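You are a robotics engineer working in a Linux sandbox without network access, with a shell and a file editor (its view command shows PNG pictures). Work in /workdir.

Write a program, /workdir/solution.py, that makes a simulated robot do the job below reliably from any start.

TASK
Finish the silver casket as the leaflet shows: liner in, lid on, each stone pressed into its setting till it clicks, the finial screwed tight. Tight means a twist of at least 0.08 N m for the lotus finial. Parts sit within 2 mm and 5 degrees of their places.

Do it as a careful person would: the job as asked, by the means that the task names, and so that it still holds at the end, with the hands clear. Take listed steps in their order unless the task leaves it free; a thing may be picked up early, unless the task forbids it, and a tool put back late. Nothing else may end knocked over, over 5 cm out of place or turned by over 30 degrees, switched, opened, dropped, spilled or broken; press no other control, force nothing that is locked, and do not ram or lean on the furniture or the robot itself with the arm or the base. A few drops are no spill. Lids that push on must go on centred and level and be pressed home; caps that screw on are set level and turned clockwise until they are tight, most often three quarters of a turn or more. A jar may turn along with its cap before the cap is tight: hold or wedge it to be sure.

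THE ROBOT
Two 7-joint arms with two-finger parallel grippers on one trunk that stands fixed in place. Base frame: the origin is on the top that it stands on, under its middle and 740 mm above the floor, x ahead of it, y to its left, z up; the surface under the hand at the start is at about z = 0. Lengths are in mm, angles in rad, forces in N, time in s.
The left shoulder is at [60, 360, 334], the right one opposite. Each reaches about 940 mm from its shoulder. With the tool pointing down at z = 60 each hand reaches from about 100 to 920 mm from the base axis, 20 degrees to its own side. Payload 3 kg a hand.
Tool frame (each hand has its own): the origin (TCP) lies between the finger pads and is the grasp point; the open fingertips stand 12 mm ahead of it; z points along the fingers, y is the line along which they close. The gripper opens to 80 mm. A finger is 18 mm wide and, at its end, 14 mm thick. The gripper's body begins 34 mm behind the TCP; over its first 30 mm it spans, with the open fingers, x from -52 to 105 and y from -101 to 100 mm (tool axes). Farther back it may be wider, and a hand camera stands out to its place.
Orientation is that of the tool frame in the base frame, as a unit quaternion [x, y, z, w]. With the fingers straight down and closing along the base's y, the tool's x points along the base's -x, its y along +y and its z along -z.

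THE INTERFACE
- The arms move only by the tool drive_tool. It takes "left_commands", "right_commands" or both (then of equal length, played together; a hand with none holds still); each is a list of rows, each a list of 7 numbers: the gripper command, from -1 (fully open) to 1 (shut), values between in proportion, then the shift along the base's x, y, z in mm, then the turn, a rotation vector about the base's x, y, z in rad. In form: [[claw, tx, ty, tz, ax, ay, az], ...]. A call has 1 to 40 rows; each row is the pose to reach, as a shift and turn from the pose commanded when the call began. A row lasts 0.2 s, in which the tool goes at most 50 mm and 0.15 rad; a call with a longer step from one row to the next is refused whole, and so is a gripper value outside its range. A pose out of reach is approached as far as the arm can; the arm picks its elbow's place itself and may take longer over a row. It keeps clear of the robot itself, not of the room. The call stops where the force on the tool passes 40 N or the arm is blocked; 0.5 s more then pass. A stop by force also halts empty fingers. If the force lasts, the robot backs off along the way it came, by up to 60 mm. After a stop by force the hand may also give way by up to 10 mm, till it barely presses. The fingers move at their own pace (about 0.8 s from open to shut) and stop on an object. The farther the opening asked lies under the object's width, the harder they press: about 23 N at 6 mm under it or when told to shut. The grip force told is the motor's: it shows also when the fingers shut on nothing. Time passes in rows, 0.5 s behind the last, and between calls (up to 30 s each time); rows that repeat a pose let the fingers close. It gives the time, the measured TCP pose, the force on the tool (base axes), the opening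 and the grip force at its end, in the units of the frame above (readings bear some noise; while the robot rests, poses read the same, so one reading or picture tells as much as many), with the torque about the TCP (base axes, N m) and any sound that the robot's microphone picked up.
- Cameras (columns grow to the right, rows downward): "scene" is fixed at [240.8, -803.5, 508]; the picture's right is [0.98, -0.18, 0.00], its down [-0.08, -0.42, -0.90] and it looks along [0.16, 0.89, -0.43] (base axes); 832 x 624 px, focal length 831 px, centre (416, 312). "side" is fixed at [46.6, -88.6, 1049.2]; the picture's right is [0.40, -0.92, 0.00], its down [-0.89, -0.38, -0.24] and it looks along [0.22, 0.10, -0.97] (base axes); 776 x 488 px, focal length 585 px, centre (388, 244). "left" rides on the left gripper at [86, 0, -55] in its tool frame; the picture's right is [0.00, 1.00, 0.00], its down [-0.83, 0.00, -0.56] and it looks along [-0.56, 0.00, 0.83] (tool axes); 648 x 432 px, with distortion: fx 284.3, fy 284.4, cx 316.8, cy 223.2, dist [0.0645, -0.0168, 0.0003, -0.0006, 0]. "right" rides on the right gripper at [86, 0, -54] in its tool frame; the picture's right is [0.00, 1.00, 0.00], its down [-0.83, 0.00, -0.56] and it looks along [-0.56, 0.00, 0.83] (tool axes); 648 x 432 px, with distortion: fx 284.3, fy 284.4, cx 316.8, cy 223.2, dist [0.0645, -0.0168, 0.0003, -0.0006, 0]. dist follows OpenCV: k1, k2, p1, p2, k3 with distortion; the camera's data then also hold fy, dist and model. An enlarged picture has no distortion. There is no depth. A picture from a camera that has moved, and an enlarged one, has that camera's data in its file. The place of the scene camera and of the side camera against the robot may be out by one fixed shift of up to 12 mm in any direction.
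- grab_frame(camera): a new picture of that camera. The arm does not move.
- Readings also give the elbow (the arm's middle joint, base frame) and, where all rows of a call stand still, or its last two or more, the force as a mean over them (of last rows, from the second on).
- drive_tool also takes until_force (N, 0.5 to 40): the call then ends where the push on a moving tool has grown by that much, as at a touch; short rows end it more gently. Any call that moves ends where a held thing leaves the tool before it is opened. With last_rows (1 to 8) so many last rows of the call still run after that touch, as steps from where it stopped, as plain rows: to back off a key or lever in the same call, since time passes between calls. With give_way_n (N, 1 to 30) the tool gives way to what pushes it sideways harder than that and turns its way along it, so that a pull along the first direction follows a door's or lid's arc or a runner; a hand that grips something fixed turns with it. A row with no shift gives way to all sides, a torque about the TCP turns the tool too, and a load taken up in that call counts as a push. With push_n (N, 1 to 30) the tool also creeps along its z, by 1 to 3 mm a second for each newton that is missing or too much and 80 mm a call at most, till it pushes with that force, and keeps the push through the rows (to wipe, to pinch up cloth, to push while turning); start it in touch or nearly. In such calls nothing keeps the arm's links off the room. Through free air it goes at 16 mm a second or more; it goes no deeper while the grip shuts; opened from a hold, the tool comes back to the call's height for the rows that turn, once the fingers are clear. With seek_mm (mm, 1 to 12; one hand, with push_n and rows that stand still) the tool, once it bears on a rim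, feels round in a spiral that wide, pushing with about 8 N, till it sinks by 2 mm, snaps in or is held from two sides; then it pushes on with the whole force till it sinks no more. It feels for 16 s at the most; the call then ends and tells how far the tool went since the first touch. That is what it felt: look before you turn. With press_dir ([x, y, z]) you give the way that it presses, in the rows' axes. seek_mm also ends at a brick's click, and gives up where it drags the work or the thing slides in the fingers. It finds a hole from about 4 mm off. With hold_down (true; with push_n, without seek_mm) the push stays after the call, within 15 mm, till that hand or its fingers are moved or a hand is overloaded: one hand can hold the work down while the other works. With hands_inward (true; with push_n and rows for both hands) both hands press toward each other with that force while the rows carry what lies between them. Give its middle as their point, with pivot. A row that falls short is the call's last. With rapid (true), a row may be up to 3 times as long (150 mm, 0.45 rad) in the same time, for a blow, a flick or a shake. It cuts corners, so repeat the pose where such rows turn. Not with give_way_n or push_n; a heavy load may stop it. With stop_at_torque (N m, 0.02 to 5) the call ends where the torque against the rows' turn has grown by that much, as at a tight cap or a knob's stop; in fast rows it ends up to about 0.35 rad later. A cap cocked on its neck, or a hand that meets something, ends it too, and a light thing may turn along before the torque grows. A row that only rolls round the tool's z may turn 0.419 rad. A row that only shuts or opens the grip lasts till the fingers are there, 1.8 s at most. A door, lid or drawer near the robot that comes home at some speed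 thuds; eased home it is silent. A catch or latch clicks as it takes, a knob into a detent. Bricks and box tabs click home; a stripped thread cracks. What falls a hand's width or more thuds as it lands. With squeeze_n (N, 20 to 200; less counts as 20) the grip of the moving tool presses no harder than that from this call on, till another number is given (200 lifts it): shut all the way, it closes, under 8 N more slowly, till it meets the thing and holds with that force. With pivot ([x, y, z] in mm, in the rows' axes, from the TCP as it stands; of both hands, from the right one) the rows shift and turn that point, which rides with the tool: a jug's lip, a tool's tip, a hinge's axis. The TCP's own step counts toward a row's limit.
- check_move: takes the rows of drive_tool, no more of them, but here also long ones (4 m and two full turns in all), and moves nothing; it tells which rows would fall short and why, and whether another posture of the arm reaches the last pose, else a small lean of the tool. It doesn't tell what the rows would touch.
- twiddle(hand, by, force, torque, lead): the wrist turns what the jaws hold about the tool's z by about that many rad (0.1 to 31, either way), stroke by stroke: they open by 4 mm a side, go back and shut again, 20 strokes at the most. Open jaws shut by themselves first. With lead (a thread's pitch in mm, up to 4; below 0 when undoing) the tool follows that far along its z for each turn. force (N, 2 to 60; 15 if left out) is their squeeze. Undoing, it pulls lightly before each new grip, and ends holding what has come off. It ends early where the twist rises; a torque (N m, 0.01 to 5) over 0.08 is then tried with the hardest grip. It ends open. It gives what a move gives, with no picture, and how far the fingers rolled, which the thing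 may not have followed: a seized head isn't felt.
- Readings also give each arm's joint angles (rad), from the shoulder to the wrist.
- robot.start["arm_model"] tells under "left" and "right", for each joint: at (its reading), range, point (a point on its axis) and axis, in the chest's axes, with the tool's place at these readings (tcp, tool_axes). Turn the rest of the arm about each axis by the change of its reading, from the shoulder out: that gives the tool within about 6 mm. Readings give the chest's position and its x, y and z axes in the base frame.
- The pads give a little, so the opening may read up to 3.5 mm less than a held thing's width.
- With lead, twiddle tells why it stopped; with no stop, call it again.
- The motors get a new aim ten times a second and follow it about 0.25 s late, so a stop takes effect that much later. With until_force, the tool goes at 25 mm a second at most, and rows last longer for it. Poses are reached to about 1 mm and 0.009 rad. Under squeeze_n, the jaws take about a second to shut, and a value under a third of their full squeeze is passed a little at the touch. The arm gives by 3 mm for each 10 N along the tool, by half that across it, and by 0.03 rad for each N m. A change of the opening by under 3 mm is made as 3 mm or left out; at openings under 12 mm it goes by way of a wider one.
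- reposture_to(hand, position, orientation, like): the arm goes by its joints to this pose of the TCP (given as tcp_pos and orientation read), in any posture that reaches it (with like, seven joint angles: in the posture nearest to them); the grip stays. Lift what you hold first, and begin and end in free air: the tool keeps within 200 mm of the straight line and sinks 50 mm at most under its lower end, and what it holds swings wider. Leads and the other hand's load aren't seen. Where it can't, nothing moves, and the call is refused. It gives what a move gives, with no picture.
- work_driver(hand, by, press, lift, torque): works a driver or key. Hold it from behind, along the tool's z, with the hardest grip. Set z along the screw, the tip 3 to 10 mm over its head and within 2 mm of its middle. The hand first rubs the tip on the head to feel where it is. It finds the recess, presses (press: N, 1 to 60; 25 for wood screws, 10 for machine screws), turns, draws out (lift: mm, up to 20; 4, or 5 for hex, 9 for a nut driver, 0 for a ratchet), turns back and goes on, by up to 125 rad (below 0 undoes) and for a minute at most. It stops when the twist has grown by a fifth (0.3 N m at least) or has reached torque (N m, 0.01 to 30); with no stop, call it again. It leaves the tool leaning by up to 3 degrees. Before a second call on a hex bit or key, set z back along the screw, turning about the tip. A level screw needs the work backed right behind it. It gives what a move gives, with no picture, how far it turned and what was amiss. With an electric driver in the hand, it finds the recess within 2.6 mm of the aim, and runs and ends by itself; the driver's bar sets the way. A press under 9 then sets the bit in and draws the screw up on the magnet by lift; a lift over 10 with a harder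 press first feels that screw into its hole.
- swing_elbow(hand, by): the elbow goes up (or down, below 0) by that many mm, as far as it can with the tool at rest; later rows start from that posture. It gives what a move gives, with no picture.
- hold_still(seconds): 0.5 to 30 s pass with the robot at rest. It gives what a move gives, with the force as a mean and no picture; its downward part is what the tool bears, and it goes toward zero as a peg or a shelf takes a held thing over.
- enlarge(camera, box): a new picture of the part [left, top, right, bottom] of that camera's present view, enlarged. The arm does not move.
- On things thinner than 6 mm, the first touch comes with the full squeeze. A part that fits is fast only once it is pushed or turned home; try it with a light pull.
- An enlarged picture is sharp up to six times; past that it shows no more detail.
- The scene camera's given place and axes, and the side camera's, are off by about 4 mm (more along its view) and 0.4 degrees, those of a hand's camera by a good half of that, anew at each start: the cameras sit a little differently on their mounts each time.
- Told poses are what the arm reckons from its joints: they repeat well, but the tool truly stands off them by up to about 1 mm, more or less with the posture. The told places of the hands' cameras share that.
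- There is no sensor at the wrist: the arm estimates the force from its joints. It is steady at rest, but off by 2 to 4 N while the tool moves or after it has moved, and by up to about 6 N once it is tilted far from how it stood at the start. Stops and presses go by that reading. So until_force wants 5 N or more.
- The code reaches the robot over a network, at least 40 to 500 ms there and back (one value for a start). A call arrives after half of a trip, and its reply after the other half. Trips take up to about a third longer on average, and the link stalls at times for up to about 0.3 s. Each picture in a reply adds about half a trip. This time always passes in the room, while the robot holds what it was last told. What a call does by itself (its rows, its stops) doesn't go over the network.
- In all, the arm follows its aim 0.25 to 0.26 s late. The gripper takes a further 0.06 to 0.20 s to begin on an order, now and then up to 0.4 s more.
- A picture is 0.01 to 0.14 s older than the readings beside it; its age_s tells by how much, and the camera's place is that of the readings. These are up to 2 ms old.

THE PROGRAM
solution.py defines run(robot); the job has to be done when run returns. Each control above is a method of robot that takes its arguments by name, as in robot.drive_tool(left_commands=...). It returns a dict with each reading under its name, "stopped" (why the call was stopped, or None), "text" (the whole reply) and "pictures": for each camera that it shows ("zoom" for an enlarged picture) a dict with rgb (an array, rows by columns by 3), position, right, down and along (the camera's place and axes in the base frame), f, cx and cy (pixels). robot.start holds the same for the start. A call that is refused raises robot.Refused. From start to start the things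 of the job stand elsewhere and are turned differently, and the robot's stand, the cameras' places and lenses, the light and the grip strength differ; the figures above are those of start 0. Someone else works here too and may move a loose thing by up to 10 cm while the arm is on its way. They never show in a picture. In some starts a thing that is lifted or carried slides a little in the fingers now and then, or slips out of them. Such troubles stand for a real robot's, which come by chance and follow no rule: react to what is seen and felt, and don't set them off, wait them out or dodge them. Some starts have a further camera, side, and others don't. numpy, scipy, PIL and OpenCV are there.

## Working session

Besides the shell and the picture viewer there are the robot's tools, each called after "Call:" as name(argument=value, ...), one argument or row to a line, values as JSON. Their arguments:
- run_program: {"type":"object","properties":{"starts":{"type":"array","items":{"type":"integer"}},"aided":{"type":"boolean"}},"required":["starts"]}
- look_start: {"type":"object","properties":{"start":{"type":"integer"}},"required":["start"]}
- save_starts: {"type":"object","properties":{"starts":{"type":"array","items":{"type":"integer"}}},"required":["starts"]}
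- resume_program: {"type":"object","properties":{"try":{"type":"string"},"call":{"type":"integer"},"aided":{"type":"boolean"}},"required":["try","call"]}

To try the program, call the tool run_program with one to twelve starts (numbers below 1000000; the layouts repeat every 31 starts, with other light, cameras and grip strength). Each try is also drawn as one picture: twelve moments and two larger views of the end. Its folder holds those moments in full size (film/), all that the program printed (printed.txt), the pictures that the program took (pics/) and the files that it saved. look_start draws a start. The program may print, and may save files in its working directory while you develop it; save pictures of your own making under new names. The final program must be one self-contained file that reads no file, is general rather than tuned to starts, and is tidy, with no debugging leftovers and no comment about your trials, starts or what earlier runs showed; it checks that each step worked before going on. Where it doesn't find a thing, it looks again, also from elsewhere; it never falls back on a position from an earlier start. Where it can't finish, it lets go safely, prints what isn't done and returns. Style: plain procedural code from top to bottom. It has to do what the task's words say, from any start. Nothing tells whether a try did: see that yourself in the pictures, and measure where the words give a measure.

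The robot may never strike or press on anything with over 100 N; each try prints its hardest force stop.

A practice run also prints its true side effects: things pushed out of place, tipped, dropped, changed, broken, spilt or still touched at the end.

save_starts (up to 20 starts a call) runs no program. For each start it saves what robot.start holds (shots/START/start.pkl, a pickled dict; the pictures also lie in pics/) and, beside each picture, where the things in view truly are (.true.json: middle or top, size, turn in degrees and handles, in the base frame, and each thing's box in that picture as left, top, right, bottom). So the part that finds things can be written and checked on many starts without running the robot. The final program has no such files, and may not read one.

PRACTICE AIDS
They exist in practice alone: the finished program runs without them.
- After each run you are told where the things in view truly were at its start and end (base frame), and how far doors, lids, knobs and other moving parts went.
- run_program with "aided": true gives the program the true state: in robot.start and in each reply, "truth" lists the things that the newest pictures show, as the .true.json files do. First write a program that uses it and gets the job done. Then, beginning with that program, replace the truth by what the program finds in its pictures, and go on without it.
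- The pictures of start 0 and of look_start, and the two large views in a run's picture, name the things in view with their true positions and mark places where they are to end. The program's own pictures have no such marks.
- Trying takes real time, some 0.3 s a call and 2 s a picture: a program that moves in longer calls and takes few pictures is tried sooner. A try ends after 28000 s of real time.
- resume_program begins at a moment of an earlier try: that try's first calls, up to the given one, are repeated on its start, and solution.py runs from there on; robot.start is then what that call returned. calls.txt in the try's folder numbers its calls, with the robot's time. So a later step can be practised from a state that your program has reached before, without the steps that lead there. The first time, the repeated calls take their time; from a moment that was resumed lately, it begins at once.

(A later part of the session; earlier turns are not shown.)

```bash
cd /workdir/dev; cat src/80_assemble.py src/90_main.py src/99_trace.py
```

```text
# ---------------------------------------------------------------- putting the parts in their places

def held_pose(hand, part, hold):
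    """Where the held part now sits in the hand; None if it has slid too far to be set like that."""
    kind = part["kind"]
    view = view_of(hand, dict(part, pose=tool(hand) @ hold))
    expected = view["tool"] @ hold
    if kind in STONES:
        dump("held", kind, [view], expected, None)  #D
        outline = stone_outline(view, kind, middle(dict(part, pose=expected)))
        if outline is None:
            return None
        rim = -outline["reach"][COMPASS[:, 1].argmin()]             # the picture shows its base uppermost
        slid = (rim - project(view, corners(part, expected))[:, 1].min()) / magnification(view, expected[:3, 3])
        trace("in hand", kind, "slid", slid)  #D
        return hold if abs(slid) < 1.6 else None
    if kind == "finial":
        T, quality = fit_shape(kind, [view], expected, [1.5, 1.5, 0.1, 0.1, 0.1, 0.1])
        trace("in hand finial", difference(expected, T)[0], quality)  #D
        return hold if quality > 0.25 and apart(T, expected)[0] < 2.2 else None
    T, quality = best_shape(kind, [view], [(expected, [1, 1, 1, 1, 1, 1.5]), (expected, [3, 3, 3, 5, 5, 5])], 0.6)
    good = quality > 0.45 and lean(T) < 7
    trace("in hand", kind, "moved (tool axes)", (inverse(view["tool"]) @ T)[:3, 3] - hold[:3, 3], np.degrees(difference(expected, T)[1]), quality, good)  #D
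    return inverse(view["tool"]) @ T if good else None


def aim(hand, part, hold, job):
    """The tool pose that seats the held part."""
    now = tool(hand) @ hold
    goal = shift(*seat(job)[:3, 3]) @ turn(z=heading(seat(job)))
    if part["kind"] in ("garnet", "finial"):
        goal = shift(*goal[:3, 3]) @ turn(z=heading(now))
    else:
        goal = min((goal @ turn(z=by) for by in symmetries(part["kind"])), key=lambda T: apart(T, now)[1])
    if part["kind"] in CORNERS:
        level = downward(heading(goal) - heading(now) + heading(tool(hand)) + 180)
        return shift(*goal[:3, 3] - (level @ hold)[:3, 3]) @ level
    return goal @ inverse(hold)


def bring(hand, part, hold, job):
    """Carries the held part over its place and measures both. Gives how it is held there; None if
    it has to be put down again."""
    for _ in range(4):
        ways = placings(hand, part, hold, job)
        if ways and travel(hand, *ways[0][1:]):
            found = look_from_above(hand, job["host"]) or job["host"]["kind"] == "casket"     # that is bolted down
            return held_pose(hand, part, hold) if found else None
    return None


def set_box(hand, part, hold, target, job):
    """Lowers the liner or the lid into the casket and presses it home. True if it then sits in
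    its place; if it sticks on the way, the hand keeps it."""
    hover = tool(hand)
    entry = height = 42 if part["kind"] == "liner" else 12
    move(hand, above(target, entry + 4), stride=12)
    settle(hand, above(target, entry))
    for stride in (1.5, 1, 1):          # the rim may guide it in with a touch or two
        touched = height > 4 and lower(hand, height - 3, stride=stride)
        before, height = height, tool(hand)[2, 3] - target[2, 3]
        trace("box going down", touched, difference(target, tool(hand))[0], reading(hand, "ft_force"))  #D
        if not touched or height > before - 1:
            break
    if height < 5:
        lower(hand, 14, stride=0.6, force=18)
    trace("box down", part["kind"], difference(target, tool(hand))[0], reading(hand, "ft_force"))  #D
    if tool(hand)[2, 3] > target[2, 3] + 3:
        move(hand, hover, stride=6)
        return False
    let_go(by=12)
    part["pose"] = seat(job)
    if part["kind"] == "lid":
        move(hand, hover, stride=25)
        if not look_from_above(hand, part):
            return False
    return np.abs(part["pose"][:3, 3] - seat(job)[:3, 3]).max() < 2.5 and lean(part["pose"]) < 1.5


def clicked():
    return state["heard"].rfind("snap") > state["heard"].rfind("pop")


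def press(hand, target):
    """Presses with the shut fingertips, step by step and free of side force, till a click comes."""
    set_opening(hand, 0)
    move(hand, above(target, 10), stride=8)
    settle(hand, above(target, 7))
    idle = reading(hand, "ft_force")
    nudge(hand, (0, 0, -5), stride=0.8, rest=2)
    for _ in range(20):
        force = reading(hand, "ft_force") - idle
        trace("  press", difference(target, tool(hand))[0], force)  #D
        if clicked() or force[2] > 33 or tool(hand)[2, 3] < target[2, 3] - 3:
            break
        if not nudge(hand, (0.12 * force[0], 0.12 * force[1], -1), stride=0.5, rest=2):
            break
    trace("pressed", clicked(), difference(target, tool(hand))[0], reading(hand, "ft_force") - idle)  #D
    nudge(hand, (0, 0, 33), stride=10)


def set_stone(hand, part, hold, target, job):
    """Stands a stone in the mouth of its setting and presses it home. True if it clicked in;
    otherwise the hand takes it out again."""
    move(hand, above(target, 10), stride=8)
    settle(hand, above(target, 6), within=0.25)
    state["heard"] = ""
    idle = reading(hand, "ft_force")  #D
    nudge(hand, (0, 0, -5), stride=0.8, rest=2)
    trace("stone down", part["kind"], difference(target, tool(hand))[0], reading(hand, "ft_force") - idle)  #D
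    let_go(by=6)
    top = seat(job)[:3, 3] + (0, 0, CORNERS[part["kind"]][:, 2].max() + FINGERTIP)
    press(hand, pose(top, target[:3, :3]))
    if clicked():
        part["pose"] = target @ hold
        return True
    take_up(hand, part, above(target, 1.3), width_along(part, target[:3, 1]) + 8)
    return False


def twist(hand, by):
    """Turns the finial with the fingers. Gives how far they rolled and why they stopped."""
    reply = call("twiddle", hand=hand, by=by, force=15, torque=0.14, lead=PITCH * np.sign(by).item())
    trace("twist", by, reply.get("fingers rolled"), reply["stopped"], tool(hand)[:3, 3], reading(hand, "width"))  #D
    return abs(reply.get("fingers rolled") or 0), reply["stopped"] or ""


def screw_on(hand, part, hold, target, job):
    """Sets the finial on the stud and screws it down. True if it ran down the thread to a tight
    stop; otherwise the hand takes it off again."""
    move(hand, above(target, 16), stride=8)
    settle(hand, above(target, 11), within=0.25)
    lower(hand, 12, stride=1, force=6)
    trace("finial down", difference(target, tool(hand))[0])  #D
    if tool(hand)[2, 3] < target[2, 3] + 7.6:
        keep()  #D
        turned, stop = 0, ""
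        while turned < 60 and not stop:
            rolled, stop = twist(hand, 12.6)
            turned += max(rolled, 1)
            state["opening"][hand] = float(reading(hand, "width"))
            nudge(hand, (*(target - tool(hand))[:2, 3], 0), stride=2)
        if turned > 22 and "twist" in stop:
            part["pose"], state["held"] = seat(job), None
            nudge(hand, (0, 0, 28), stride=7)
            return True
        for _ in range(3):
            if reading(hand, "grasp_force") < 3:
                twist(hand, -25.0)
        set_opening(hand, 0)
    nudge(hand, (0, 0, 20), stride=4)
    return False


def next_part(kind):
    """The likeliest loose part of that kind; looks over the bench again if none is known."""
    for again in range(3):
        if again:
            survey()
        loose = [part for part in parts_of(kind) if not part.get("set")]
        if loose:
            return max(loose, key=lambda part: part["score"])
    raise Stuck(f"no loose {kind} is to be seen")


def attempt(part, job):
    """Takes a part up and sets it in its place (True), or on a free spot for a better grip."""
    plan = approach(part, job)
    if plan is None:
        state["missing"].append((part["kind"], middle(part)))
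        survey()
        return False
    hand = plan["hand"]
    if not take_up(hand, part, plan["tool"], plan["opening"]):
        state["refused"][hand].append(plan["q"])
        survey()
        return False
    hold = bring(*state["held"], job) if plan["final"] else None
    if hold is not None:
        state["held"] = (hand, part, hold)
        setter = set_stone if part["kind"] in STONES else screw_on if part["kind"] == "finial" else set_box
        if setter(hand, part, hold, aim(hand, part, hold, job), job):
            return True
    if state["held"]:
        job["detours"] += 1
        put_down(job, plan["after"])
    return False


def install(job):
    """Goes on fetching a part of the job's kind until one sits in its place."""
    for _ in range(16):
        part = next_part(job["kind"])
        part["score"] = 2
        job["ease"], job["setter"] = easiest_placing(part, job)
        try:
            if attempt(part, job):
                part["set"] = True
                return
        except Slipped:
            trace("slipped")  #D
            survey()
    raise Stuck(f"the {job['kind']} would not go in its place")


# ---------------------------------------------------------------- the job

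# Each step: the part, what it goes on, its place there, and how far it stands proud at first.
STEPS = ([("liner", "casket", (0, 0, 16), 0), ("lid", "casket", (0, 0, 46), 0)]
         + [(kind, "lid", (*at, LID_TOP), 1.5) for kind in STONES for at in SETTINGS[kind]]
         + [("finial", "lid", (0, 0, BOSS_TOP), 4)])


def begin(robot):
    start = robot.start
    state.clear()
    state.update(robot=robot, now=start, heard="", parts=[], missing=[], surveys=0, held=None, steps=list(STEPS), random=np.random.default_rng(0),
                 arms=start["arm_model"], chest=np.array(start["chest position"], float),
                 opening={hand: 80.0 for hand in HANDS}, parked={hand: False for hand in HANDS},
                 refused={hand: [] for hand in HANDS})
    state["lens"] = {hand: start["pictures"][hand] for hand in HANDS}
    state["told mount"] = {hand: inverse(tool(hand)) @ told_camera(state["lens"][hand]) for hand in HANDS}
    state["mount"] = dict(state["told mount"])
    unseen = np.clip(1.5 * (MAP_X - 340), 90, 275) + 900 * (MAP_X > 740)
    state["ground"] = np.maximum(robot_heights(), unseen).astype(np.float32)
    map_obstacles()


def prepare():
    """Calibrates the hand cameras, maps the bench and makes sure of the casket's place."""
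    for hand in HANDS:
        hand_back_off(hand)
    for hand in HANDS:
        calibrate(hand)
    for _ in range(4):
        survey()
        for casket in parts_of("casket"):
            if inspect(casket):
                return
            state["missing"].append(("casket", middle(casket)))
            casket["set"] = False
    raise Stuck("the casket is not to be seen")


def assemble():
    while state["steps"]:
        keep()  #D
        kind, host, at, proud = state["steps"][0]
        install(dict(kind=kind, host=parts_of(host)[0], at=at, proud=proud, detours=0))
        state["steps"].pop(0)


def withdraw():
    """Lowers whatever is still held until it rests, lets go and lifts the hands clear."""
    if state["held"]:
        hand, state["held"] = state["held"][0], None
        for _ in range(6):
            if lower(hand, 80, stride=2.5, force=7):
                break
        set_opening(hand, reading(hand, "width") + 12)
    map_obstacles()
    for hand in HANDS:
        come_out(hand)


def run(robot):
    begin(robot)
    try:
        prepare()
        assemble()
    except (Stuck, robot.Refused) as reason:
        print(f"Stopped: {reason}. Not done:", ", ".join(step[0] for step in state["steps"]))
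    withdraw()
np.set_printoptions(precision=2, suppress=True, linewidth=200, legacy="1.25")  #D
def trace(*words):  #D
    line = " ".join([f"[{state.get('now',{}).get('time_s',0):.0f}]"] + [str(round(float(w), 2) if isinstance(w, (float, np.floating)) else w) for w in words])  #D
    if state.get("offline"): print(line)  #D
    else: open("trace.txt", "a").write(line + "\n")  #D
def show(T): return np.r_[T[:3, 3], heading(T), lean(T)]  #D
def check(part):  #D
    near = [t for t in state.get("truth") or [] if part["kind"] in t["name"].split()[-1]]  #D
    if near:  #D
        t = min(near, key=lambda t: np.linalg.norm(t["centre"] - middle(part)))  #D
        trace("   truth err", part["kind"], middle(part) - t["centre"], "yaw", (heading(part["pose"]) - t["yaw"] + 45) % 90 - 45, "tilt", t["tilt"])  #D
def keep():  #D
    import pickle; pickle.dump({k: v for k, v in state.items() if k not in ("robot", "now", "heights")}, open("state_%02d_%.2f.pkl" % (11 - len(state["steps"]), state["now"]["time_s"]), "wb"))  #D
def dump(tag, kind, views, start, spread):  #D
    if state.get("offline") or state.get("dumped") is views[-1]["rgb"]: return  #D
    import pickle; state["dumped"] = views[-1]["rgb"]; state["dumps"] = state.get("dumps", 0) + 1  #D
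    pickle.dump((kind, [{k: v for k, v in view.items() if k != "log"} for view in views], start, spread, state.get("truth")), open("fit_%04d_%03d_%s_%s.pkl" % (state["now"]["time_s"], state["dumps"], tag, kind), "wb"))  #D
def watch(control, reply):  #D
    for hand in HANDS if "left_tcp_pos" in reply else ():  #D
        q = np.array(reply[hand + "_joint angles"]); old = state.setdefault("oldq", {}).get(hand, q)  #D
        if abs(q[2] - old[2]) > .45 or hand not in state["oldq"]: trace("  swivel", hand, control, reading(hand, "tcp_pos"), q); state["oldq"][hand] = q  #D
```

```bash
sleep 240; cat /tmp/seq_a.txt /tmp/seq_b.txt; pgrep -f t_seq | wc -l
```

```text
0 20s tur (335,-256)l16:-27>48 (440,278)r9:-10>48 r0;
2 21s fin (265,183)r14:10>10 (354,-102)l7:-27>55 l1;
4 25s fin (153,12)r15:0>0 (382,210)r8:-20>55 r0;
6 18s 
8 23s fin (162,68)r16:10>10 (302,282)r8:-20>55 r0;
10 22s 
12 44s fin (174,217)r22:-10>-10w80 (307,-42)l7:-27>55 r0;
14 26s fin (257,-35)l14:20>20 (418,-206)l8:-27>55 r0;
16 17s 
18 27s 
20 20s fin (218,-306)l19:-20>-20 (336,-166)l8:-20>55 l0;
22 28s 
24 27s fin (391,-175)l13:0>0 (354,-102)l8:-20>55 l1;
26 29s fin (139,-59)l15:40>40 (354,-102)l8:-20>55 l1;
1 27s 
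3 32s 
5 18s fin (363,-251)l14:10>10 (346,-68)l8:-20>55 r0;
7 36s fin (425,-15)l16:10>10 (387,-147)l8:-27>55 r0;
9 23s fin (242,-83)l15:30>30 (402,-130)l8:-27>55 r0;
11 24s fin (392,180)r13:0>0 (330,232)r8:-20>55 l1;
13 30s ame (335,-206)r16:48>-33 (308,168)r9:-20>48 r0; fin (376,-67)l13:0>0 (357,108)r8:-27>55 r0;
15 21s fin (121,-171)l15:20>20 (394,-126)l8:-27>55 r0;
17 18s 
19 17s 
21 24s fin (173,-250)l15:40>40 (354,-102)l8:-20>55 l1;
23 23s fin (166,-54)l15:0>0 (386,-148)l8:-27>55 l1;
25 28s 
2
```

```bash
sleep 120; tail -3 /tmp/seq_a.txt; tail -3 /tmp/seq_b.txt; pgrep -f t_seq | wc -l
```

```text
26 29s fin (139,-59)l15:40>40 (354,-102)l8:-20>55 l1;
28 40s 
30 17s 
25 28s 
27 33s fin (63,-125)l14:0>0 (414,-150)l8:-27>55 r0;
29 19s 
0
```

Call:
run_program(
  starts=[28,12,27,30],
  aided=true,
)

```text
start 28: the program ran to its end; ended at 2964 s after 1920 calls; force stops 0; side effects: none; picture: runs/035_start28/film.png
truly, at the start (base frame, mm): velvet liner middle [425.0, 551.0, 14.0], turned -83.0 degrees; casket lid middle [102.0, 658.0, 16.0], turned 80.0 degrees; oval turquoise middle [345.0, 194.0, 10.0], turned 154.0 degrees; oval turquoise middle [252.0, 335.0, 14.0], turned 168.0 degrees; square amethyst middle [64.0, 217.0, 5.0], turned -44.0 degrees; square amethyst middle [383.0, 427.0, 5.0], turned 18.0 degrees; round garnet middle [454.0, 464.0, 5.0], turned -174.0 degrees; round garnet middle [417.0, 454.0, 5.0], turned -27.0 degrees; round garnet middle [167.0, 518.0, 5.0], turned 29.0 degrees; round garnet middle [260.0, 136.0, 5.0], turned -163.0 degrees; lotus finial middle [392.0, 156.0, 11.0], turned 21.0 degrees; leaflet middle [564.0, -110.0, 133.0], turned -90.0 degrees; teal-stone link middle [353.0, 58.0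, 25.0], turned -90.0 degrees; leaflet middle [600.0, 369.0, 133.0], turned -88.0 degrees; teal-stone link middle [293.0, 58.0, 25.0], turned -90.0 degrees; silver casket middle [263.0, 460.0, 32.0], turned -90.0 degrees
truly, at the end (base frame, mm): velvet liner middle [264.0, 461.0, 30.0], turned 90.0 degrees; casket lid middle [264.0, 461.0, 62.0], turned -90.0 degrees; oval turquoise middle [264.0, 492.0, 62.0], turned -91.0 degrees; oval turquoise middle [264.0, 430.0, 62.0], turned -90.0 degrees; square amethyst middle [292.0, 461.0, 61.0], turned 0.0 degrees; square amethyst middle [236.0, 461.0, 61.0], turned 1.0 degrees; round garnet middle [235.0, 507.0, 61.0], turned 8.0 degrees; round garnet middle [417.0, 454.0, 5.0], turned -27.0 degrees; round garnet middle [293.0, 507.0, 61.0], turned -127.0 degrees; round garnet middle [393.0, 656.0, 5.0], turned 35.0 degrees; lotus finial middle [392.0, 156.0, 11.0], turned 21.0 degrees; silver casket middle [264.0, 461.0, 32.0], turned -90.0 degrees; leaflet middle [600.0, 369.0, 133.0], turned -88.0 degrees; hand file middle [309.0, 984.0, 8.0], turned 8.0 degrees; sorting board middle [283.0, 275.0, 4.0], turned -90.0 degrees
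Stopped: the garnet would not go in its place. Not done: garnet, garnet, finial

start 12: the program ran to its end; ended at 556 s after 429 calls; force stops 0; side effects: none; picture: runs/035_start12/film.png
truly, at the start (base frame, mm): velvet liner middle [373.0, 397.0, 14.0], turned -176.0 degrees; casket lid middle [125.0, 552.0, 16.0], turned -77.0 degrees; oval turquoise middle [396.0, 257.0, 6.0], turned -165.0 degrees; oval turquoise middle [262.0, 132.0, 14.0], turned -8.0 degrees; square amethyst middle [364.0, -22.0, 5.0], turned 58.0 degrees; square amethyst middle [267.0, 383.0, 5.0], turned 72.0 degrees; round garnet middle [83.0, 133.0, 5.0], turned -176.0 degrees; round garnet middle [410.0, 218.0, 5.0], turned 152.0 degrees; round garnet middle [416.0, 51.0, 5.0], turned -86.0 degrees; round garnet middle [374.0, 305.0, 5.0], turned 49.0 degrees; lotus finial middle [174.0, 217.0, 10.0], turned -59.0 degrees; leaflet middle [567.0, 289.0, 133.0], turned -94.0 degrees; sorting board middle [319.0, 88.0, 4.0], turned -83.0 degrees; hand file middle [309.0, 784.0, 8.0], turned 8.0 degrees; teal-stone link middle [353.0, -142.0, 25.0], turned -90.0 degrees; leaflet middle [564.0, -310.0, 133.0], turned -90.0 degrees
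truly, at the end (base frame, mm): velvet liner middle [264.0, 260.0, 30.0], turned 90.0 degrees; casket lid middle [263.0, 259.0, 62.0], turned -90.0 degrees; oval turquoise middle [396.0, 257.0, 6.0], turned -165.0 degrees; oval turquoise middle [262.0, 132.0, 14.0], turned -8.0 degrees; square amethyst middle [364.0, -22.0, 5.0], turned 58.0 degrees; square amethyst middle [267.0, 383.0, 5.0], turned 72.0 degrees; round garnet middle [83.0, 133.0, 5.0], turned -176.0 degrees; round garnet middle [410.0, 218.0, 5.0], turned 152.0 degrees; round garnet middle [416.0, 51.0, 5.0], turned -86.0 degrees; round garnet middle [374.0, 305.0, 5.0], turned 49.0 degrees; lotus finial middle [174.0, 217.0, 10.0], turned -59.0 degrees; leaflet middle [567.0, 289.0, 133.0], turned -94.0 degrees; silver casket middle [263.0, 259.0, 32.0], turned -90.0 degrees; sorting board middle [319.0, 88.0, 4.0], turned -83.0 degrees; teal-stone link middle [353.0, -142.0, 25.0], turned -90.0 degrees; teal-stone link middle [293.0, -142.0, 25.0], turned -90.0 degrees
Stopped: the turquoise lies where neither hand can take it up. Not done: turquoise, turquoise, amethyst, amethyst, garnet, garnet, garnet, garnet, finial

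start 27: the program ran to its end; ended at 843 s after 618 calls; force stops 0; side effects: none; picture: runs/035_start27/film.png
truly, at the start (base frame, mm): velvet liner middle [270.0, 212.0, 14.0], turned 1.0 degrees; casket lid middle [197.0, 355.0, 16.0], turned -66.0 degrees; oval turquoise middle [411.0, 147.0, 6.0], turned -83.0 degrees; oval turquoise middle [163.0, 45.0, 6.0], turned 110.0 degrees; square amethyst middle [149.0, 197.0, 5.0], turned 158.0 degrees; square amethyst middle [390.0, -268.0, 5.0], turned -178.0 degrees; round garnet middle [369.0, 13.0, 5.0], turned 28.0 degrees; round garnet middle [85.0, 5.0, 5.0], turned 106.0 degrees; round garnet middle [418.0, -53.0, 5.0], turned 51.0 degrees; round garnet middle [242.0, -112.0, 13.0], turned -156.0 degrees; lotus finial middle [63.0, -126.0, 11.0], turned 75.0 degrees; leaflet middle [593.0, -2.0, 133.0], turned -81.0 degrees; sorting board middle [280.0, -136.0, 4.0], turned -99.0 degrees; silver casket middle [263.0, 60.0, 32.0], turned -90.0 degrees; leaflet middle [594.0, 730.0, 133.0], turned -90.0 degrees; teal-stone link middle [353.0, -342.0, 25.0], turned -90.0 degrees
truly, at the end (base frame, mm): velvet liner middle [262.0, 59.0, 30.0], turned 90.0 degrees; casket lid middle [263.0, 59.0, 62.0], turned -90.0 degrees; oval turquoise middle [263.0, 90.0, 62.0], turned 91.0 degrees; oval turquoise middle [263.0, 28.0, 62.0], turned -90.0 degrees; square amethyst middle [235.0, 59.0, 61.0], turned -180.0 degrees; square amethyst middle [291.0, 59.0, 61.0], turned 0.0 degrees; round garnet middle [369.0, 13.0, 5.0], turned 28.0 degrees; round garnet middle [85.0, 5.0, 5.0], turned 106.0 degrees; round garnet middle [234.0, 105.0, 61.0], turned -161.0 degrees; round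 garnet middle [242.0, -112.0, 13.0], turned -156.0 degrees; lotus finial middle [63.0, -126.0, 11.0], turned 75.0 degrees; silver casket middle [263.0, 59.0, 32.0], turned -90.0 degrees; sorting board middle [280.0, -136.0, 4.0], turned -99.0 degrees; teal-stone link middle [233.0, -342.0, 25.0], turned -90.0 degrees; teal-stone link middle [293.0, -342.0, 25.0], turned -90.0 degrees; link rest middle [290.0, -342.0, 7.0], turned -90.0 degrees
Stopped: the garnet lies where neither hand can take it up. Not done: garnet, garnet, garnet, finial

start 30: the program ran to its end; ended at 1633 s after 1095 calls; force stops 0; side effects: none; picture: runs/035_start30/film.png
truly, at the start (base frame, mm): velvet liner middle [215.0, 178.0, 14.0], turned 164.0 degrees; casket lid middle [207.0, 346.0, 16.0], turned 133.0 degrees; oval turquoise middle [92.0, 14.0, 6.0], turned 86.0 degrees; oval turquoise middle [160.0, -287.0, 6.0], turned 123.0 degrees; square amethyst middle [259.0, -126.0, 13.0], turned 39.0 degrees; square amethyst middle [175.0, -116.0, 13.0], turned 147.0 degrees; round garnet middle [218.0, -321.0, 5.0], turned 58.0 degrees; round garnet middle [320.0, -40.0, 5.0], turned -165.0 degrees; round garnet middle [250.0, -270.0, 5.0], turned -28.0 degrees; round garnet middle [124.0, 114.0, 5.0], turned -23.0 degrees; lotus finial middle [260.0, -316.0, 11.0], turned 80.0 degrees; leaflet middle [466.0, -50.0, 133.0], turned -96.0 degrees; leaflet middle [514.0, -560.0, 133.0], turned -90.0 degrees; teal-stone link middle [303.0, -392.0, 25.0], turned -90.0 degrees; teal-stone link middle [243.0, -392.0, 25.0], turned -90.0 degrees; link rest middle [240.0, -392.0, 7.0], turned -90.0 degrees
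truly, at the end (base frame, mm): velvet liner middle [213.0, 9.0, 30.0], turned -90.0 degrees; casket lid middle [213.0, 9.0, 62.0], turned 91.0 degrees; oval turquoise middle [213.0, 40.0, 62.0], turned -89.0 degrees; oval turquoise middle [214.0, -21.0, 62.0], turned -89.0 degrees; square amethyst middle [241.0, 10.0, 61.0], turned -90.0 degrees; square amethyst middle [185.0, 9.0, 61.0], turned -89.0 degrees; round garnet middle [242.0, 56.0, 61.0], turned 140.0 degrees; round garnet middle [243.0, -36.0, 61.0], turned -72.0 degrees; round garnet middle [184.0, 55.0, 61.0], turned 80.0 degrees; round garnet middle [185.0, -37.0, 61.0], turned 82.0 degrees; lotus finial middle [213.0, 9.0, 87.0], turned 85.0 degrees; silver casket middle [213.0, 10.0, 32.0], turned -90.0 degrees; sorting board middle [194.0, -159.0, 4.0], turned -92.0 degrees; leaflet middle [466.0, -50.0, 133.0], turned -96.0 degrees; teal-stone link middle [243.0, -392.0, 25.0], turned -90.0 degrees; teal-stone link middle [183.0, -392.0, 25.0], turned -90.0 degrees
```

```bash
cd /workdir
cat dev/tr.sh; grep -v "  press\|truth err\|swivel" runs/035_start12/trace.txt | cut -c1-210 | tail -70
```

```text
#!/bin/bash
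# tr.sh RUN from to [width]
awk -F'[][]' -v a=$2 -v b=$3 '$2>=a && $2<=b' /workdir/runs/$1/trace.txt | grep -v "${SKIP:-  press\|survey\|truth err}" | sed 's/  */ /g; s/\[ /[/g; s/ \]/]/g' | sed -E "s/(plans [a-z]+ \[\([^)]*\)).*/\1/" | cut -c1-${4:-150}
[12] calibrated [0.93, 0.93] [ 83.08  -0.47 -52.85] [ 86.11   0.26 -54.93] [0.1  0.   0.06]
[17] calibrated [0.96, 0.97] [ 87.02   0.47 -53.91] [ 85.1   -0.77 -54.1 ] [-0.03  0.    0.23]
[57] survey [('boa', 0.76, 320, 90), ('fin', 0.75, 173, 218), ('tur', 0.7, 396, 258), ('lin', 0.68, 372, 398), ('gar', 0.61, 374, 306), ('gar', 0.61, 84, 134), ('gar', 0.61, 416, 52), ('gar', 0.6, 410, 218), ('
[74] no clear swing right [264. 260. 150.] 360
[87] shape casket [263.39 260.44   0.68  89.86   0.72] [0.81]
[87] plan liner [372. 398.  14.] ('r', 4.7, False, 93, -10, -10, 26)
[93] cannot reach right [370.54 428.07 112.7 ]  row 1 (row 1: the arm is stretched; short by 10.0 mm and 0.0 rad; no clear posture reaches the last pose from here; it do
[93] cannot reach right [370.54 428.07 142.7 ]  row 1 (row 1: the arm is stretched; short by 12.0 mm and 0.0 rad; no clear posture reaches the last pose from here; it do
[97] shape liner [372.5  395.79   0.08   4.31   0.18] [0.98]
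[97] plan liner [372.54 395.77  14.08] ('r', 4.9, False, 94, -10, -10, 26)
[111] gripped liner width 6.0 off [0.34 0.04 0.22]
[114] ways down [(-2.1, 156, 94), (-2.1, 156, 94), (-2.0, 156, 94), (-2.0, 156, 94)] 4
[127] put down [155.98  94.27   0.   129.88   0.  ] tilt -10
[127] plan liner [155.98  94.27  14.  ] ('r', 0.4, True, 220, 0, 0, 26)
[136] shape liner [156.13  91.91   0.31 129.97   0.45] [0.92]
[136] plan liner [156.13  92.02  14.31] ('r', 0.5, True, 220, 0, 0, 26)
[148] gripped liner width 6.0 off [-0.03  0.01 -0.41]
[162] shape casket [263.58 260.39   0.56  90.02   0.5 ] [0.97]
[162] shape liner [263.65 259.73 106.72 -89.88   0.66] [0.72]
[162] in hand liner moved (tool axes) [0.27 0.04 0.37] [0.21 0.02 0.23] 0.72 True
[176] box going down False [0.16 0.34 3.28] [-0.7  0.2  1.1]
[181] box down liner [-0.14  0.44 -0.82] [0.2 0.7 0.1]
[184] plan lid [124. 554.  16.] ('l', 7.2, False, 75, 40, 40, 36)
[193] no clear swing right [ 170. -760.  430.] 360
[210] shape lid [123.71 552.4   -0.7  103.12   0.71] [0.85]
[210] plan lid [123.75 552.21  15.3 ] ('l', 6.6, False, 75, 40, 40, 36)
[221] gripped lid width 15.4 off [-0.21  0.22  0.1 ]
[224] ways down [(-0.1, 162, 40), (0.1, 176, -14), (0.6, 176, -14), (0.8, 176, -14)] 4
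[241] put down [161.5   40.3    0.     8.43   0.  ] tilt 40
[241] plan lid [161.5  40.3  16. ] ('r', 1.4, True, 60, 0, 0, 36)
[258] shape lid [161.16  38.89   0.17   8.61   0.27] [0.89]
[258] plan lid [161.22  38.86  16.17] ('r', 0.8, True, 60, 0, 0, 36)
[274] gripped lid width 15.1 off [0.06 0.45 0.23]
[287] shape casket [262.48 258.37  -0.22  89.72   0.67] [0.9]
[287] shape lid [262.94 258.78 111.35  93.86   0.64] [0.95]
[287] in hand lid moved (tool axes) [-1.03 -0.14  4.71] [0.44 0.03 3.76] 0.95 True
[297] box going down False [0.2  0.7  3.28] [0.4 0.8 0.3]
[303] box down lid [ 0.    0.4  -0.62] [-0.1  1.8  0.9]
[306] cannot reach right [239.05 278.09 142.3 ]  row 1 (row 1: the arm would meet the other arm; short by 19.0 mm and 0.0 rad; no clear posture reaches the last pose from
[306] cannot reach right [239.05 278.09 172.3 ]  row 1 (row 1: the arm would meet the other arm; short by 9.0 mm and 0.0 rad; no clear posture reaches the last pose from 
[306] cannot reach right [215.5  296.67 142.3 ]  row 1 (row 1: the arm would meet the other arm; short by 49.0 mm and 0.0 rad; no clear posture reaches the last pose from
[309] shape lid [262.99 256.93  46.21  89.89   0.29] [0.83]
[309] plan turquoise [396.  258.    5.5] ('r', 4.6, True, 180, 0, 0, 32)
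[323] stone turquoise [ 396.94  254.99    0.36 -164.46    0.82] [(1, 37, 0.97), (176, 8, 0.76), (80, -31, 0.5), (1, 25, 0.97), (176, -4, 0.74)]
[323] plan turquoise [396.86 255.02   5.86] ('r', 8.6, False, 1, 20, 20, 31)
[340] stone turquoise [ 395.92  256.75    0.45 -164.77    0.51] [(1, 35, 0.98), (175, 14, 0.82), (89, -29, 0.49), (1, 25, 0.98), (175, 5, 0.82)]
[340] plan turquoise [395.97 256.76   5.95] ('r', 5.6, True, 195, 0, 0, 32)
[358] stone turquoise [ 397.17  255.07    0.38 -164.79    0.22] [(0, 38, 0.97), (176, 0, 0.71), (82, -26, 0.54), (1, 25, 0.97), (176, -10, 0.71)]
[358] plan turquoise [397.15 255.07   5.88] ('r', 8.6, False, 0, 20, 20, 31)
[377] stone turquoise [ 395.98  256.63    0.51 -164.76    0.43] [(0, 35, 0.96), (175, 8, 0.77), (80, -35, 0.5), (1, 23, 0.96), (175, -2, 0.77)]
[377] plan turquoise [396.02 256.64   6.01] ('r', 5.6, True, 195, 0, 0, 32)
[395] stone turquoise [ 397.16  255.12    0.42 -164.7     0.52] [(1, 38, 0.97), (176, 2, 0.71), (88, -23, 0.51), (1, 26, 0.97), (176, -8, 0.71)]
[395] plan turquoise [397.11 255.12   5.92] ('r', 8.6, False, 0, 20, 20, 31)
[413] stone turquoise [ 395.98  256.7     0.53 -164.84    0.46] [(0, 34, 0.96), (175, 10, 0.78), (77, -31, 0.53), (1, 22, 0.96), (175, 0, 0.78)]
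[413] plan turquoise [396.03 256.71   6.03] ('r', 5.6, True, 195, 0, 0, 32)
[431] stone turquoise [ 397.12  255.18    0.41 -164.44    0.53] [(1, 37, 0.96), (176, -2, 0.69), (84, -26, 0.51), (1, 25, 0.96), (176, -12, 0.7)]
[431] plan turquoise [397.08 255.21   5.91] ('r', 8.6, False, 1, 20, 20, 31)
[448] stone turquoise [ 396.07  256.65    0.46 -164.86    0.31] [(0, 36, 0.98), (175, 14, 0.82), (85, -34, 0.5), (1, 24, 0.98), (175, 5, 0.82)]
[448] plan turquoise [396.09 256.67   5.96] ('r', 5.7, True, 195, 0, 0, 32)
[466] stone turquoise [ 397.31  255.24    0.35 -164.68    0.31] [(0, 37, 0.97), (176, 1, 0.72), (86, -27, 0.49), (1, 26, 0.96), (176, -9, 0.72)]
[466] plan turquoise [397.28 255.26   5.85] ('r', 8.6, False, 0, 20, 20, 31)
[483] stone turquoise [ 395.88  256.67    0.51 -164.75    0.36] [(0, 35, 0.96), (175, 9, 0.77), (80, -33, 0.51), (1, 23, 0.96), (175, -1, 0.77)]
[483] plan turquoise [395.92 256.67   6.01] ('r', 5.6, True, 195, 0, 0, 32)
[501] stone turquoise [397.18 255.07   0.45  15.34   0.5 ] [(1, 37, 0.97), (176, 0, 0.7), (81, -27, 0.54), (1, 25, 0.96), (176, -9, 0.71)]
[501] plan turquoise [397.13 255.08   5.95] ('r', 8.6, False, 0, 20, 20, 31)
[518] stone turquoise [ 395.83  256.72    0.46 -164.89    0.36] [(0, 35, 0.96), (175, 9, 0.78), (84, -32, 0.51), (1, 23, 0.96), (175, -1, 0.78)]
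[518] plan turquoise [395.86 256.74   5.96] ('r', 5.6, True, 195, 0, 0, 32)
[536] stone turquoise [ 397.19  255.      0.43 -164.47    0.58] [(1, 37, 0.97), (176, 1, 0.71), (88, -25, 0.49), (1, 25, 0.96), (176, -11, 0.7)]
[536] plan turquoise [397.14 255.03   5.93] ('r', 8.6, False, 1, 20, 20, 31)
[552] stone turquoise [ 395.93  256.77    0.55 -164.86    0.48] [(0, 35, 0.96), (175, 9, 0.77), (67, -21, 0.63), (1, 23, 0.96), (175, -1, 0.77)]
```

```bash
cd /workdir; SKIP="  press\|survey\|truth err\|swivel" dev/tr.sh 035_start27 690 900 200; echo ------; SKIP="  press\|survey\|swivel" dev/tr.sh 035_start28 1000 1700 170 | head -150
```

```text
[700] shape lid [262.98 58.72 46.12 89.91 0.31] [0.86]
[700] in hand amethyst slid -0.02
[712] stone down amethyst [0.13 0.11 1.21] [0.9 0.9 0.4]
[736] !! drive_tool snap 
[736] pressed True [0.98 -0.58 0.32] [-0.4 0.2 16.1]
[738] plan garnet [418. -54. 5.] ('r', 0.8, True, 15, 0, 0, 22)
[759] stone garnet [418.2 -53.15 -0.31 -28.36 0.1] [(0, 26, 0.99), (178, 20, 0.91), (99, -13, 0.68), (0, 14, 0.99), (178, 9, 0.9)]
[759] plan garnet [418.21 -53.15 4.69] ('r', 0.1, True, 15, 0, 0, 22)
[774] gripped garnet width 10.5 off [-0.01 0.05 0.22]
[786] shape lid [262.95 57.99 45.84 89.72 0.2] [0.95]
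[786] in hand garnet slid 0.56
[793] stone down garnet [0.36 0.05 1.6] [0.2 2.8 -0.3]
[819] !! drive_tool snap 
[819] pressed True [0.25 0.36 0.41] [0.1 -1.6 13.9]
[820] plan garnet [86. 4. 5.] ('r', 6.2, False, 360, 40, 40, 22)
[836] stone garnet [84.91 4.55 -0.62 -125.71 0.58] [(1, 17, 0.99), (179, 6, 0.84), (78, -10, 0.62), (2, 8, 0.99), (179, -2, 0.84)]
[836] plan garnet [84.86 4.55 4.38] None
------
[1018] !! drive_tool snap 
[1018] pressed True [-0.18 0.48 -0.24] [-1.5 -0.3 10.4]
[1020] plan garnet [168. 518. 5.] ('l', 7.4, False, 105, 48, 48, 22)
[1039] stone garnet [168.19 518.82 -0.1 64.15 0.52] [(1, 23, 0.98), (179, 7, 0.8), (88, -10, 0.62), (1, 11, 0.99), (179, -3, 0.81)]
[1039] truth err garnet [1.18 0.78 -0.1] yaw 35.15 tilt 0
[1039] plan garnet [168.18 518.78 4.9] ('l', 7.5, False, 105, 48, 48, 22)
[1054] gripped garnet width 10.7 off [-0.25 0.39 -0.12]
[1057] ways down [(-2.7, 395, 661), (-2.7, 355, 696), (-2.4, 349, 632), (-2.4, 305, 670)] 4
[1074] put down [394.2 656.18 0. 39.19 0.] tilt 48
[1074] plan garnet [394.2 656.18 5.] ('l', 0.2, True, 315, 0, 0, 22)
[1091] stone garnet [393.8 656.31 -0.21 -91.58 0.2] [(0, 27, 0.99), (178, 19, 0.89), (84, -11, 0.64), (0, 15, 0.99), (177, 9, 0.87)]
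[1091] truth err garnet [-0.19 0.29 -0.21] yaw -5.58 tilt 0
[1091] plan garnet [393.81 656.29 4.79] ('l', 0.2, True, 315, 0, 0, 22)
[1103] gripped garnet width 10.5 off [-0.11 0. 0.53]
[1108] swing refused left [354.06 508.45 175.] [-0.11 -0.14 -0.76 2.75 -2.26 -0.31 -1.68] it found no way there; nothing moved
[1122] shape lid [265.17 462.71 46.29 89.98 0.1] [0.84]
[1122] truth err lid [1.16 1.69 0.29] yaw -0.02 tilt 0
[1122] in hand garnet slid 0.63
[1134] stone down garnet [-0.44 -0.6 1.11] [0.6 -1.6 -0.6]
[1164] !! drive_tool snap 
[1164] pressed True [0.72 -0.09 -0.59] [-0.4 1.9 34.5]
[1166] plan garnet [260. 136. 5.] ('r', 6.0, False, 75, 0, 0, 22)
[1189] stone garnet [259.11 136.9 -0.17 -113.91 0.17] [(0, 24, 0.96), (179, 20, 0.88), (94, -6, 0.69), (0, 12, 0.96), (178, 10, 0.88)]
[1189] truth err garnet [-0.88 0.91 -0.17] yaw -40.91 tilt 0
[1189] plan garnet [259.12 136.91 4.83] ('r', 5.3, False, 75, 0, 0, 22)
[1202] gripped garnet width 10.8 off [-0.21 0.29 -0.32]
[1205] ways down [(-0.9, 424, 220), (-0.9, 424, 220), (-0.9, 424, 220), (-0.8, 424, 220)] 4
[1223] put down [423.68 220.09 0. 11.21 0.] tilt 0
[1223] plan garnet [423.68 220.09 5.] ('l', 1.5, True, 225, 0, 0, 22)
[1230] no clear swing right [170. -760. 430.] 360
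[1258] stone garnet [424. 221.7 -0.03 52.63 0.08] [(0, 27, 0.99), (177, 24, 0.9), (88, 0, 0.75), (0, 15, 0.99), (177, 12, 0.89)]
[1258] truth err garnet [0. 1.69 -0.03] yaw -0.37 tilt 0
[1258] plan garnet [424. 221.69 4.97] ('l', 0.9, True, 225, 0, 0, 22)
[1269] gripped garnet width 10.8 off [-1. -0.3 -0.06]
[1274] swing refused left [355.58 415.97 175.] [-2.61 0.36 2.64 2.86 2.31 -0.24 1.71] it found no way there; nothing moved
[1285] cannot reach left [235.58 415.97 72.33] row 2, 3 (row 2: the arm would meet the robot's body; short by 23.0 mm and 0.07 rad; another posture of the arm reaches th
[1285] travel failed left [235.58 415.97 72.33] [-2.02 0.26 1.95 2.91 2.51 -0.4 1.45] [355.58 415.97 175.]
[1288] no clear swing left [328.42 494.65 175.] 360
[1288] swing refused left [400. 150. 170.] [0.55 -0.14 -0. 2.72 0. 0.56 -0.] it found no way there; nothing moved
[1300] swing refused left [328.42 494.65 175.] [1.97 0.36 -2.6 2.84 -2.44 -0.22 -3.24] it found no way there; nothing moved
[1303] posture differs [0.58 0.02 -0.43 2.76 -0.83 0.31 -1.06] [1.01 0.03 -0.85 2.76 -0.81 0.3 -1.08]
[1310] cannot reach left [236.5 417.52 72.33] row 3 (row 3: the arm would meet the robot's body; short by 40.0 mm and 0.0 rad; another posture of the arm reaches the la
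[1310] travel failed left [236.5 417.52 72.33] [1.46 0.22 -1.98 2.9 -2.58 -0.38 -3.03] [328.42 494.65 175.]
[1314] no clear swing left [355.58 415.97 175.] 360
[1314] swing refused left [400. 150. 170.] [0.55 -0.14 -0. 2.72 0. 0.56 -0.] it found no way there; nothing moved
[1324] swing refused left [355.58 415.97 175.] [-2.61 0.36 2.64 2.86 2.31 -0.24 1.71] it found no way there; nothing moved
[1335] cannot reach left [235.58 415.97 72.33] row 3 (row 3: the arm would meet the robot's body; short by 40.0 mm and 0.0 rad; another posture of the arm reaches the la
[1335] travel failed left [235.58 415.97 72.33] [-2.02 0.26 1.95 2.91 2.51 -0.4 1.45] [355.58 415.97 175.]
[1339] no clear swing left [328.42 494.65 175.] 360
[1339] swing refused left [400. 150. 170.] [0.55 -0.14 -0. 2.72 0. 0.56 -0.] it found no way there; nothing moved
[1350] swing refused left [328.42 494.65 175.] [1.97 0.36 -2.6 2.84 -2.44 -0.22 -3.24] it found no way there; nothing moved
[1360] cannot reach left [236.5 417.52 72.33] row 2, 3 (row 2: the arm would meet the robot's body; short by 23.0 mm and 0.07 rad; another posture of the arm reaches th
[1360] travel failed left [236.5 417.52 72.33] [1.46 0.22 -1.98 2.9 -2.58 -0.38 -3.03] [328.42 494.65 175.]
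[1360] ways down [(-1.8, 343, 630), (3.5, 392, 655), (3.5, 393, 656), (3.5, 392, 657)] 15
[1360] swing refused left [342.92 630.33 150.] [-0.76 -0.1 -0. 2.75 0. 0.49 -0.41] it found no way there; nothing moved
[1394] put down [341.76 629.76 0. -152.48 0.] tilt 0
[1394] plan garnet [341.76 629.76 5.] ('l', 0.5, True, 285, 0, 0, 22)
[1407] stone garnet [342. 630.76 -0.12 -120.58 0.24] [(0, 27, 0.99), (178, 20, 0.9), (84, -5, 0.71), (0, 15, 0.99), (172, 2, 0.82)]
[1407] truth err garnet [-0.98 0.75 -0.12] yaw 31.42 tilt 0
[1407] plan garnet [342.02 630.75 4.88] ('l', 0.6, True, 285, 0, 0, 22)
[1421] gripped garnet width 10.7 off [-0.41 0.24 -0.06]
[1426] swing refused left [389.68 288.3 175.] [-1.7 0.44 2.02 2.7 2.33 -0.32 1.55] it found no way there; nothing moved
[1434] swing refused left [430.72 355.33 143.03] [-1.63 0.35 1.77 2.71 1.96 -0.18 0.94] it found no way there; nothing moved
[1439] cannot reach left [236.47 416.86 72.31] row 2, 3 (row 2: the arm would meet the robot's body; short by 30.0 mm and 0.07 rad; another posture of the arm reaches th
[1439] travel failed left [236.47 416.86 72.31] [-1.94 0.36 1.93 2.96 2.27 -0.46 1.36] [389.68 288.3 175.]
[1441] cannot reach left [236.47 416.86 72.31] row 2, 3 (row 2: the arm would meet the robot's body; short by 28.0 mm and 0.052 rad; another posture of the arm reaches t
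[1441] travel failed left [236.47 416.86 72.31] [-1.94 0.36 1.93 2.96 2.27 -0.46 1.36] [389.68 288.3 175.]
[1442] cannot reach left [236.47 416.86 72.31] row 2, 3 (row 2: the arm would meet the robot's body; short by 28.0 mm and 0.052 rad; another posture of the arm reaches t
[1442] travel failed left [236.47 416.86 72.31] [-1.94 0.36 1.93 2.96 2.27 -0.46 1.36] [389.68 288.3 175.]
[1445] cannot reach left [236.34 417. 72.31] row 2, 3 (row 2: the arm would meet the robot's body; short by 11.0 mm and 0.035 rad; another posture of the arm reaches t
[1445] travel failed left [236.34 417. 72.31] [-2.08 0.21 1.99 2.9 2.59 -0.38 1.49] [356.34 417. 175.]
[1445] ways down [(4.4, 392, 656), (4.4, 392, 656), (4.6, 396, 600), (5.3, 392, 656)] 20
[1445] swing refused left [391.59 656. 150.] [-0.73 0.03 -0. 2.58 0. 0.53 -0.73] it found no way there; nothing moved
[1488] put down [391.71 655.38 0. -45.93 0.] tilt 0
[1488] plan garnet [391.71 655.38 5.] ('l', 0.2, True, 315, 0, 0, 22)
[1500] stone garnet [391.98 655.5 -0.16 -89.35 0.4] [(0, 26, 0.98), (177, 15, 0.87), (106, -16, 0.65), (0, 14, 0.99), (174, 0, 0.82)]
[1500] truth err garnet [0.01 0.5 -0.16] yaw -12.35 tilt 0
[1500] plan garnet [392.01 655.5 4.84] ('l', 1.2, True, 285, 0, 0, 22)
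[1513] stone garnet [391.75 655.85 -0.18 -66.67 0.27] [(0, 26, 0.99), (178, 18, 0.88), (90, -6, 0.7), (0, 15, 0.99), (169, 2, 0.86)]
[1513] truth err garnet [-0.23 0.84 -0.18] yaw 10.33 tilt 0
[1513] plan garnet [391.77 655.84 4.82] ('l', 1.0, True, 285, 0, 0, 22)
[1527] gripped garnet width 10.5 off [0.14 0.26 -0.2]
[1532] swing refused left [327.98 493.58 175.] [1.97 0.36 -2.6 2.84 -2.44 -0.22 -3.24] it found no way there; nothing moved
[1543] cannot reach left [236.06 416.45 72.18] row 2, 3 (row 2: the arm would meet the robot's body; short by 23.0 mm and 0.07 rad; another posture of the arm reaches th
[1543] travel failed left [236.06 416.45 72.18] [1.47 0.22 -1.99 2.9 -2.58 -0.38 -3.03] [327.98 493.58 175.]
[1544] cannot reach left [236.06 416.45 72.18] row 2, 3 (row 2: the arm would meet the robot's body; short by 23.0 mm and 0.07 rad; another posture of the arm reaches th
[1544] travel failed left [236.06 416.45 72.18] [1.47 0.22 -1.99 2.9 -2.58 -0.38 -3.03] [327.98 493.58 175.]
[1548] no clear swing left [356.22 416.92 175.] 360
[1548] swing refused left [400. 150. 170.] [0.55 -0.14 -0. 2.72 0. 0.56 -0.] it found no way there; nothing moved
[1551] swing refused left [480.74 307.11 130.21] [1.36 0.2 -1.35 2.68 -1.43 -0.01 -1.37] it found no way there; nothing moved
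[1560] swing refused left [356.22 416.92 175.] [-2.67 0.34 2.65 2.82 2.47 -0.22 1.76] it found no way there; nothing moved
[1572] cannot reach left [236.22 416.92 72.18] row 2, 3 (row 2: the arm would meet the robot's body; short by 7.0 mm and 0.017 rad; another posture of the arm reaches th
[1572] travel failed left [236.22 416.92 72.18] [-2.1 0.19 1.97 2.89 2.66 -0.37 1.5] [356.22 416.92 175.]
[1576] no clear swing left [327.98 493.58 175.] 360
[1576] swing refused left [400. 150. 170.] [0.55 -0.14 -0. 2.72 0. 0.56 -0.] it found no way there; nothing moved
[1587] swing refused left [327.98 493.58 175.] [1.97 0.36 -2.6 2.84 -2.44 -0.22 -3.24] it found no way there; nothing moved
[1597] cannot reach left [236.06 416.45 72.18] row 2, 3 (row 2: the arm would meet the robot's body; short by 21.0 mm and 0.07 rad; another posture of the arm reaches th
[1597] travel failed left [236.06 416.45 72.18] [1.47 0.22 -1.99 2.9 -2.58 -0.38 -3.03] [327.98 493.58 175.]
[1597] ways down [(-0.5, 350, 692), (-0.4, 350, 692), (-0.4, 350, 692), (-0.4, 392, 656)] 20
[1597] swing refused left [350.03 692.18 150.] [-0.86 0.02 0.01 2.6 -0. 0.52 -2.6] it found no way there; nothing moved
[1640] put down [350.53 691.75 0. -91.43 0.] tilt 0
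[1640] plan garnet [350.53 691.75 5.] ('l', 0.2, True, 315, 0, 0, 22)
[1652] stone garnet [350.02 690.99 -0.25 -92.62 0.26] [(0, 25, 0.98), (178, 18, 0.89), (102, -17, 0.6), (0, 14, 0.98), (170, 4, 0.86)]
[1652] truth err garnet [0.04 -0.02 -0.25] yaw 10.38 tilt 0
[1652] plan garnet [350.04 690.98 4.75] ('l', 1.1, True, 300, 0, 0, 22)
[1665] stone garnet [349.75 691.1 -0.37 -138.24 0.29] [(0, 26, 0.99), (178, 14, 0.88), (91, -8, 0.7), (0, 15, 0.99), (169, -4, 0.85)]
[1665] truth err garnet [-0.23 0.08 -0.37] yaw -35.24 tilt 0
[1665] plan garnet [349.77 691.08 4.63] ('l', 0.2, True, 300, 0, 0, 22)
[1681] gripped garnet width 10.5 off [-0.37 0.51 -0.]
[1686] swing refused left [390.02 545.16 175.] [1.21 0.32 -1.95 2.68 -1.99 -0.32 -1.96] it found no way there; nothing moved
[1695] cannot reach left [236.81 416.61 72.36] row 2, 3 (row 2: the arm would meet the robot's body; short by 17.0 mm and 0.035 rad; another posture of the arm reaches t
[1695] travel failed left [236.81 416.61 72.36] [1.28 0.4 -1.89 2.96 -2.24 -0.48 -1.68] [390.02 545.16 175.]
[1698] cannot reach left [236.81 416.61 72.36] row 2, 3 (row 2: the arm would meet the robot's body; short by 20.0 mm and 0.035 rad; another posture of the arm reaches t
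[1698] travel failed left [236.81 416.61 72.36] [1.28 0.4 -1.89 2.96 -2.24 -0.48 -1.68] [390.02 545.16 175.]
```

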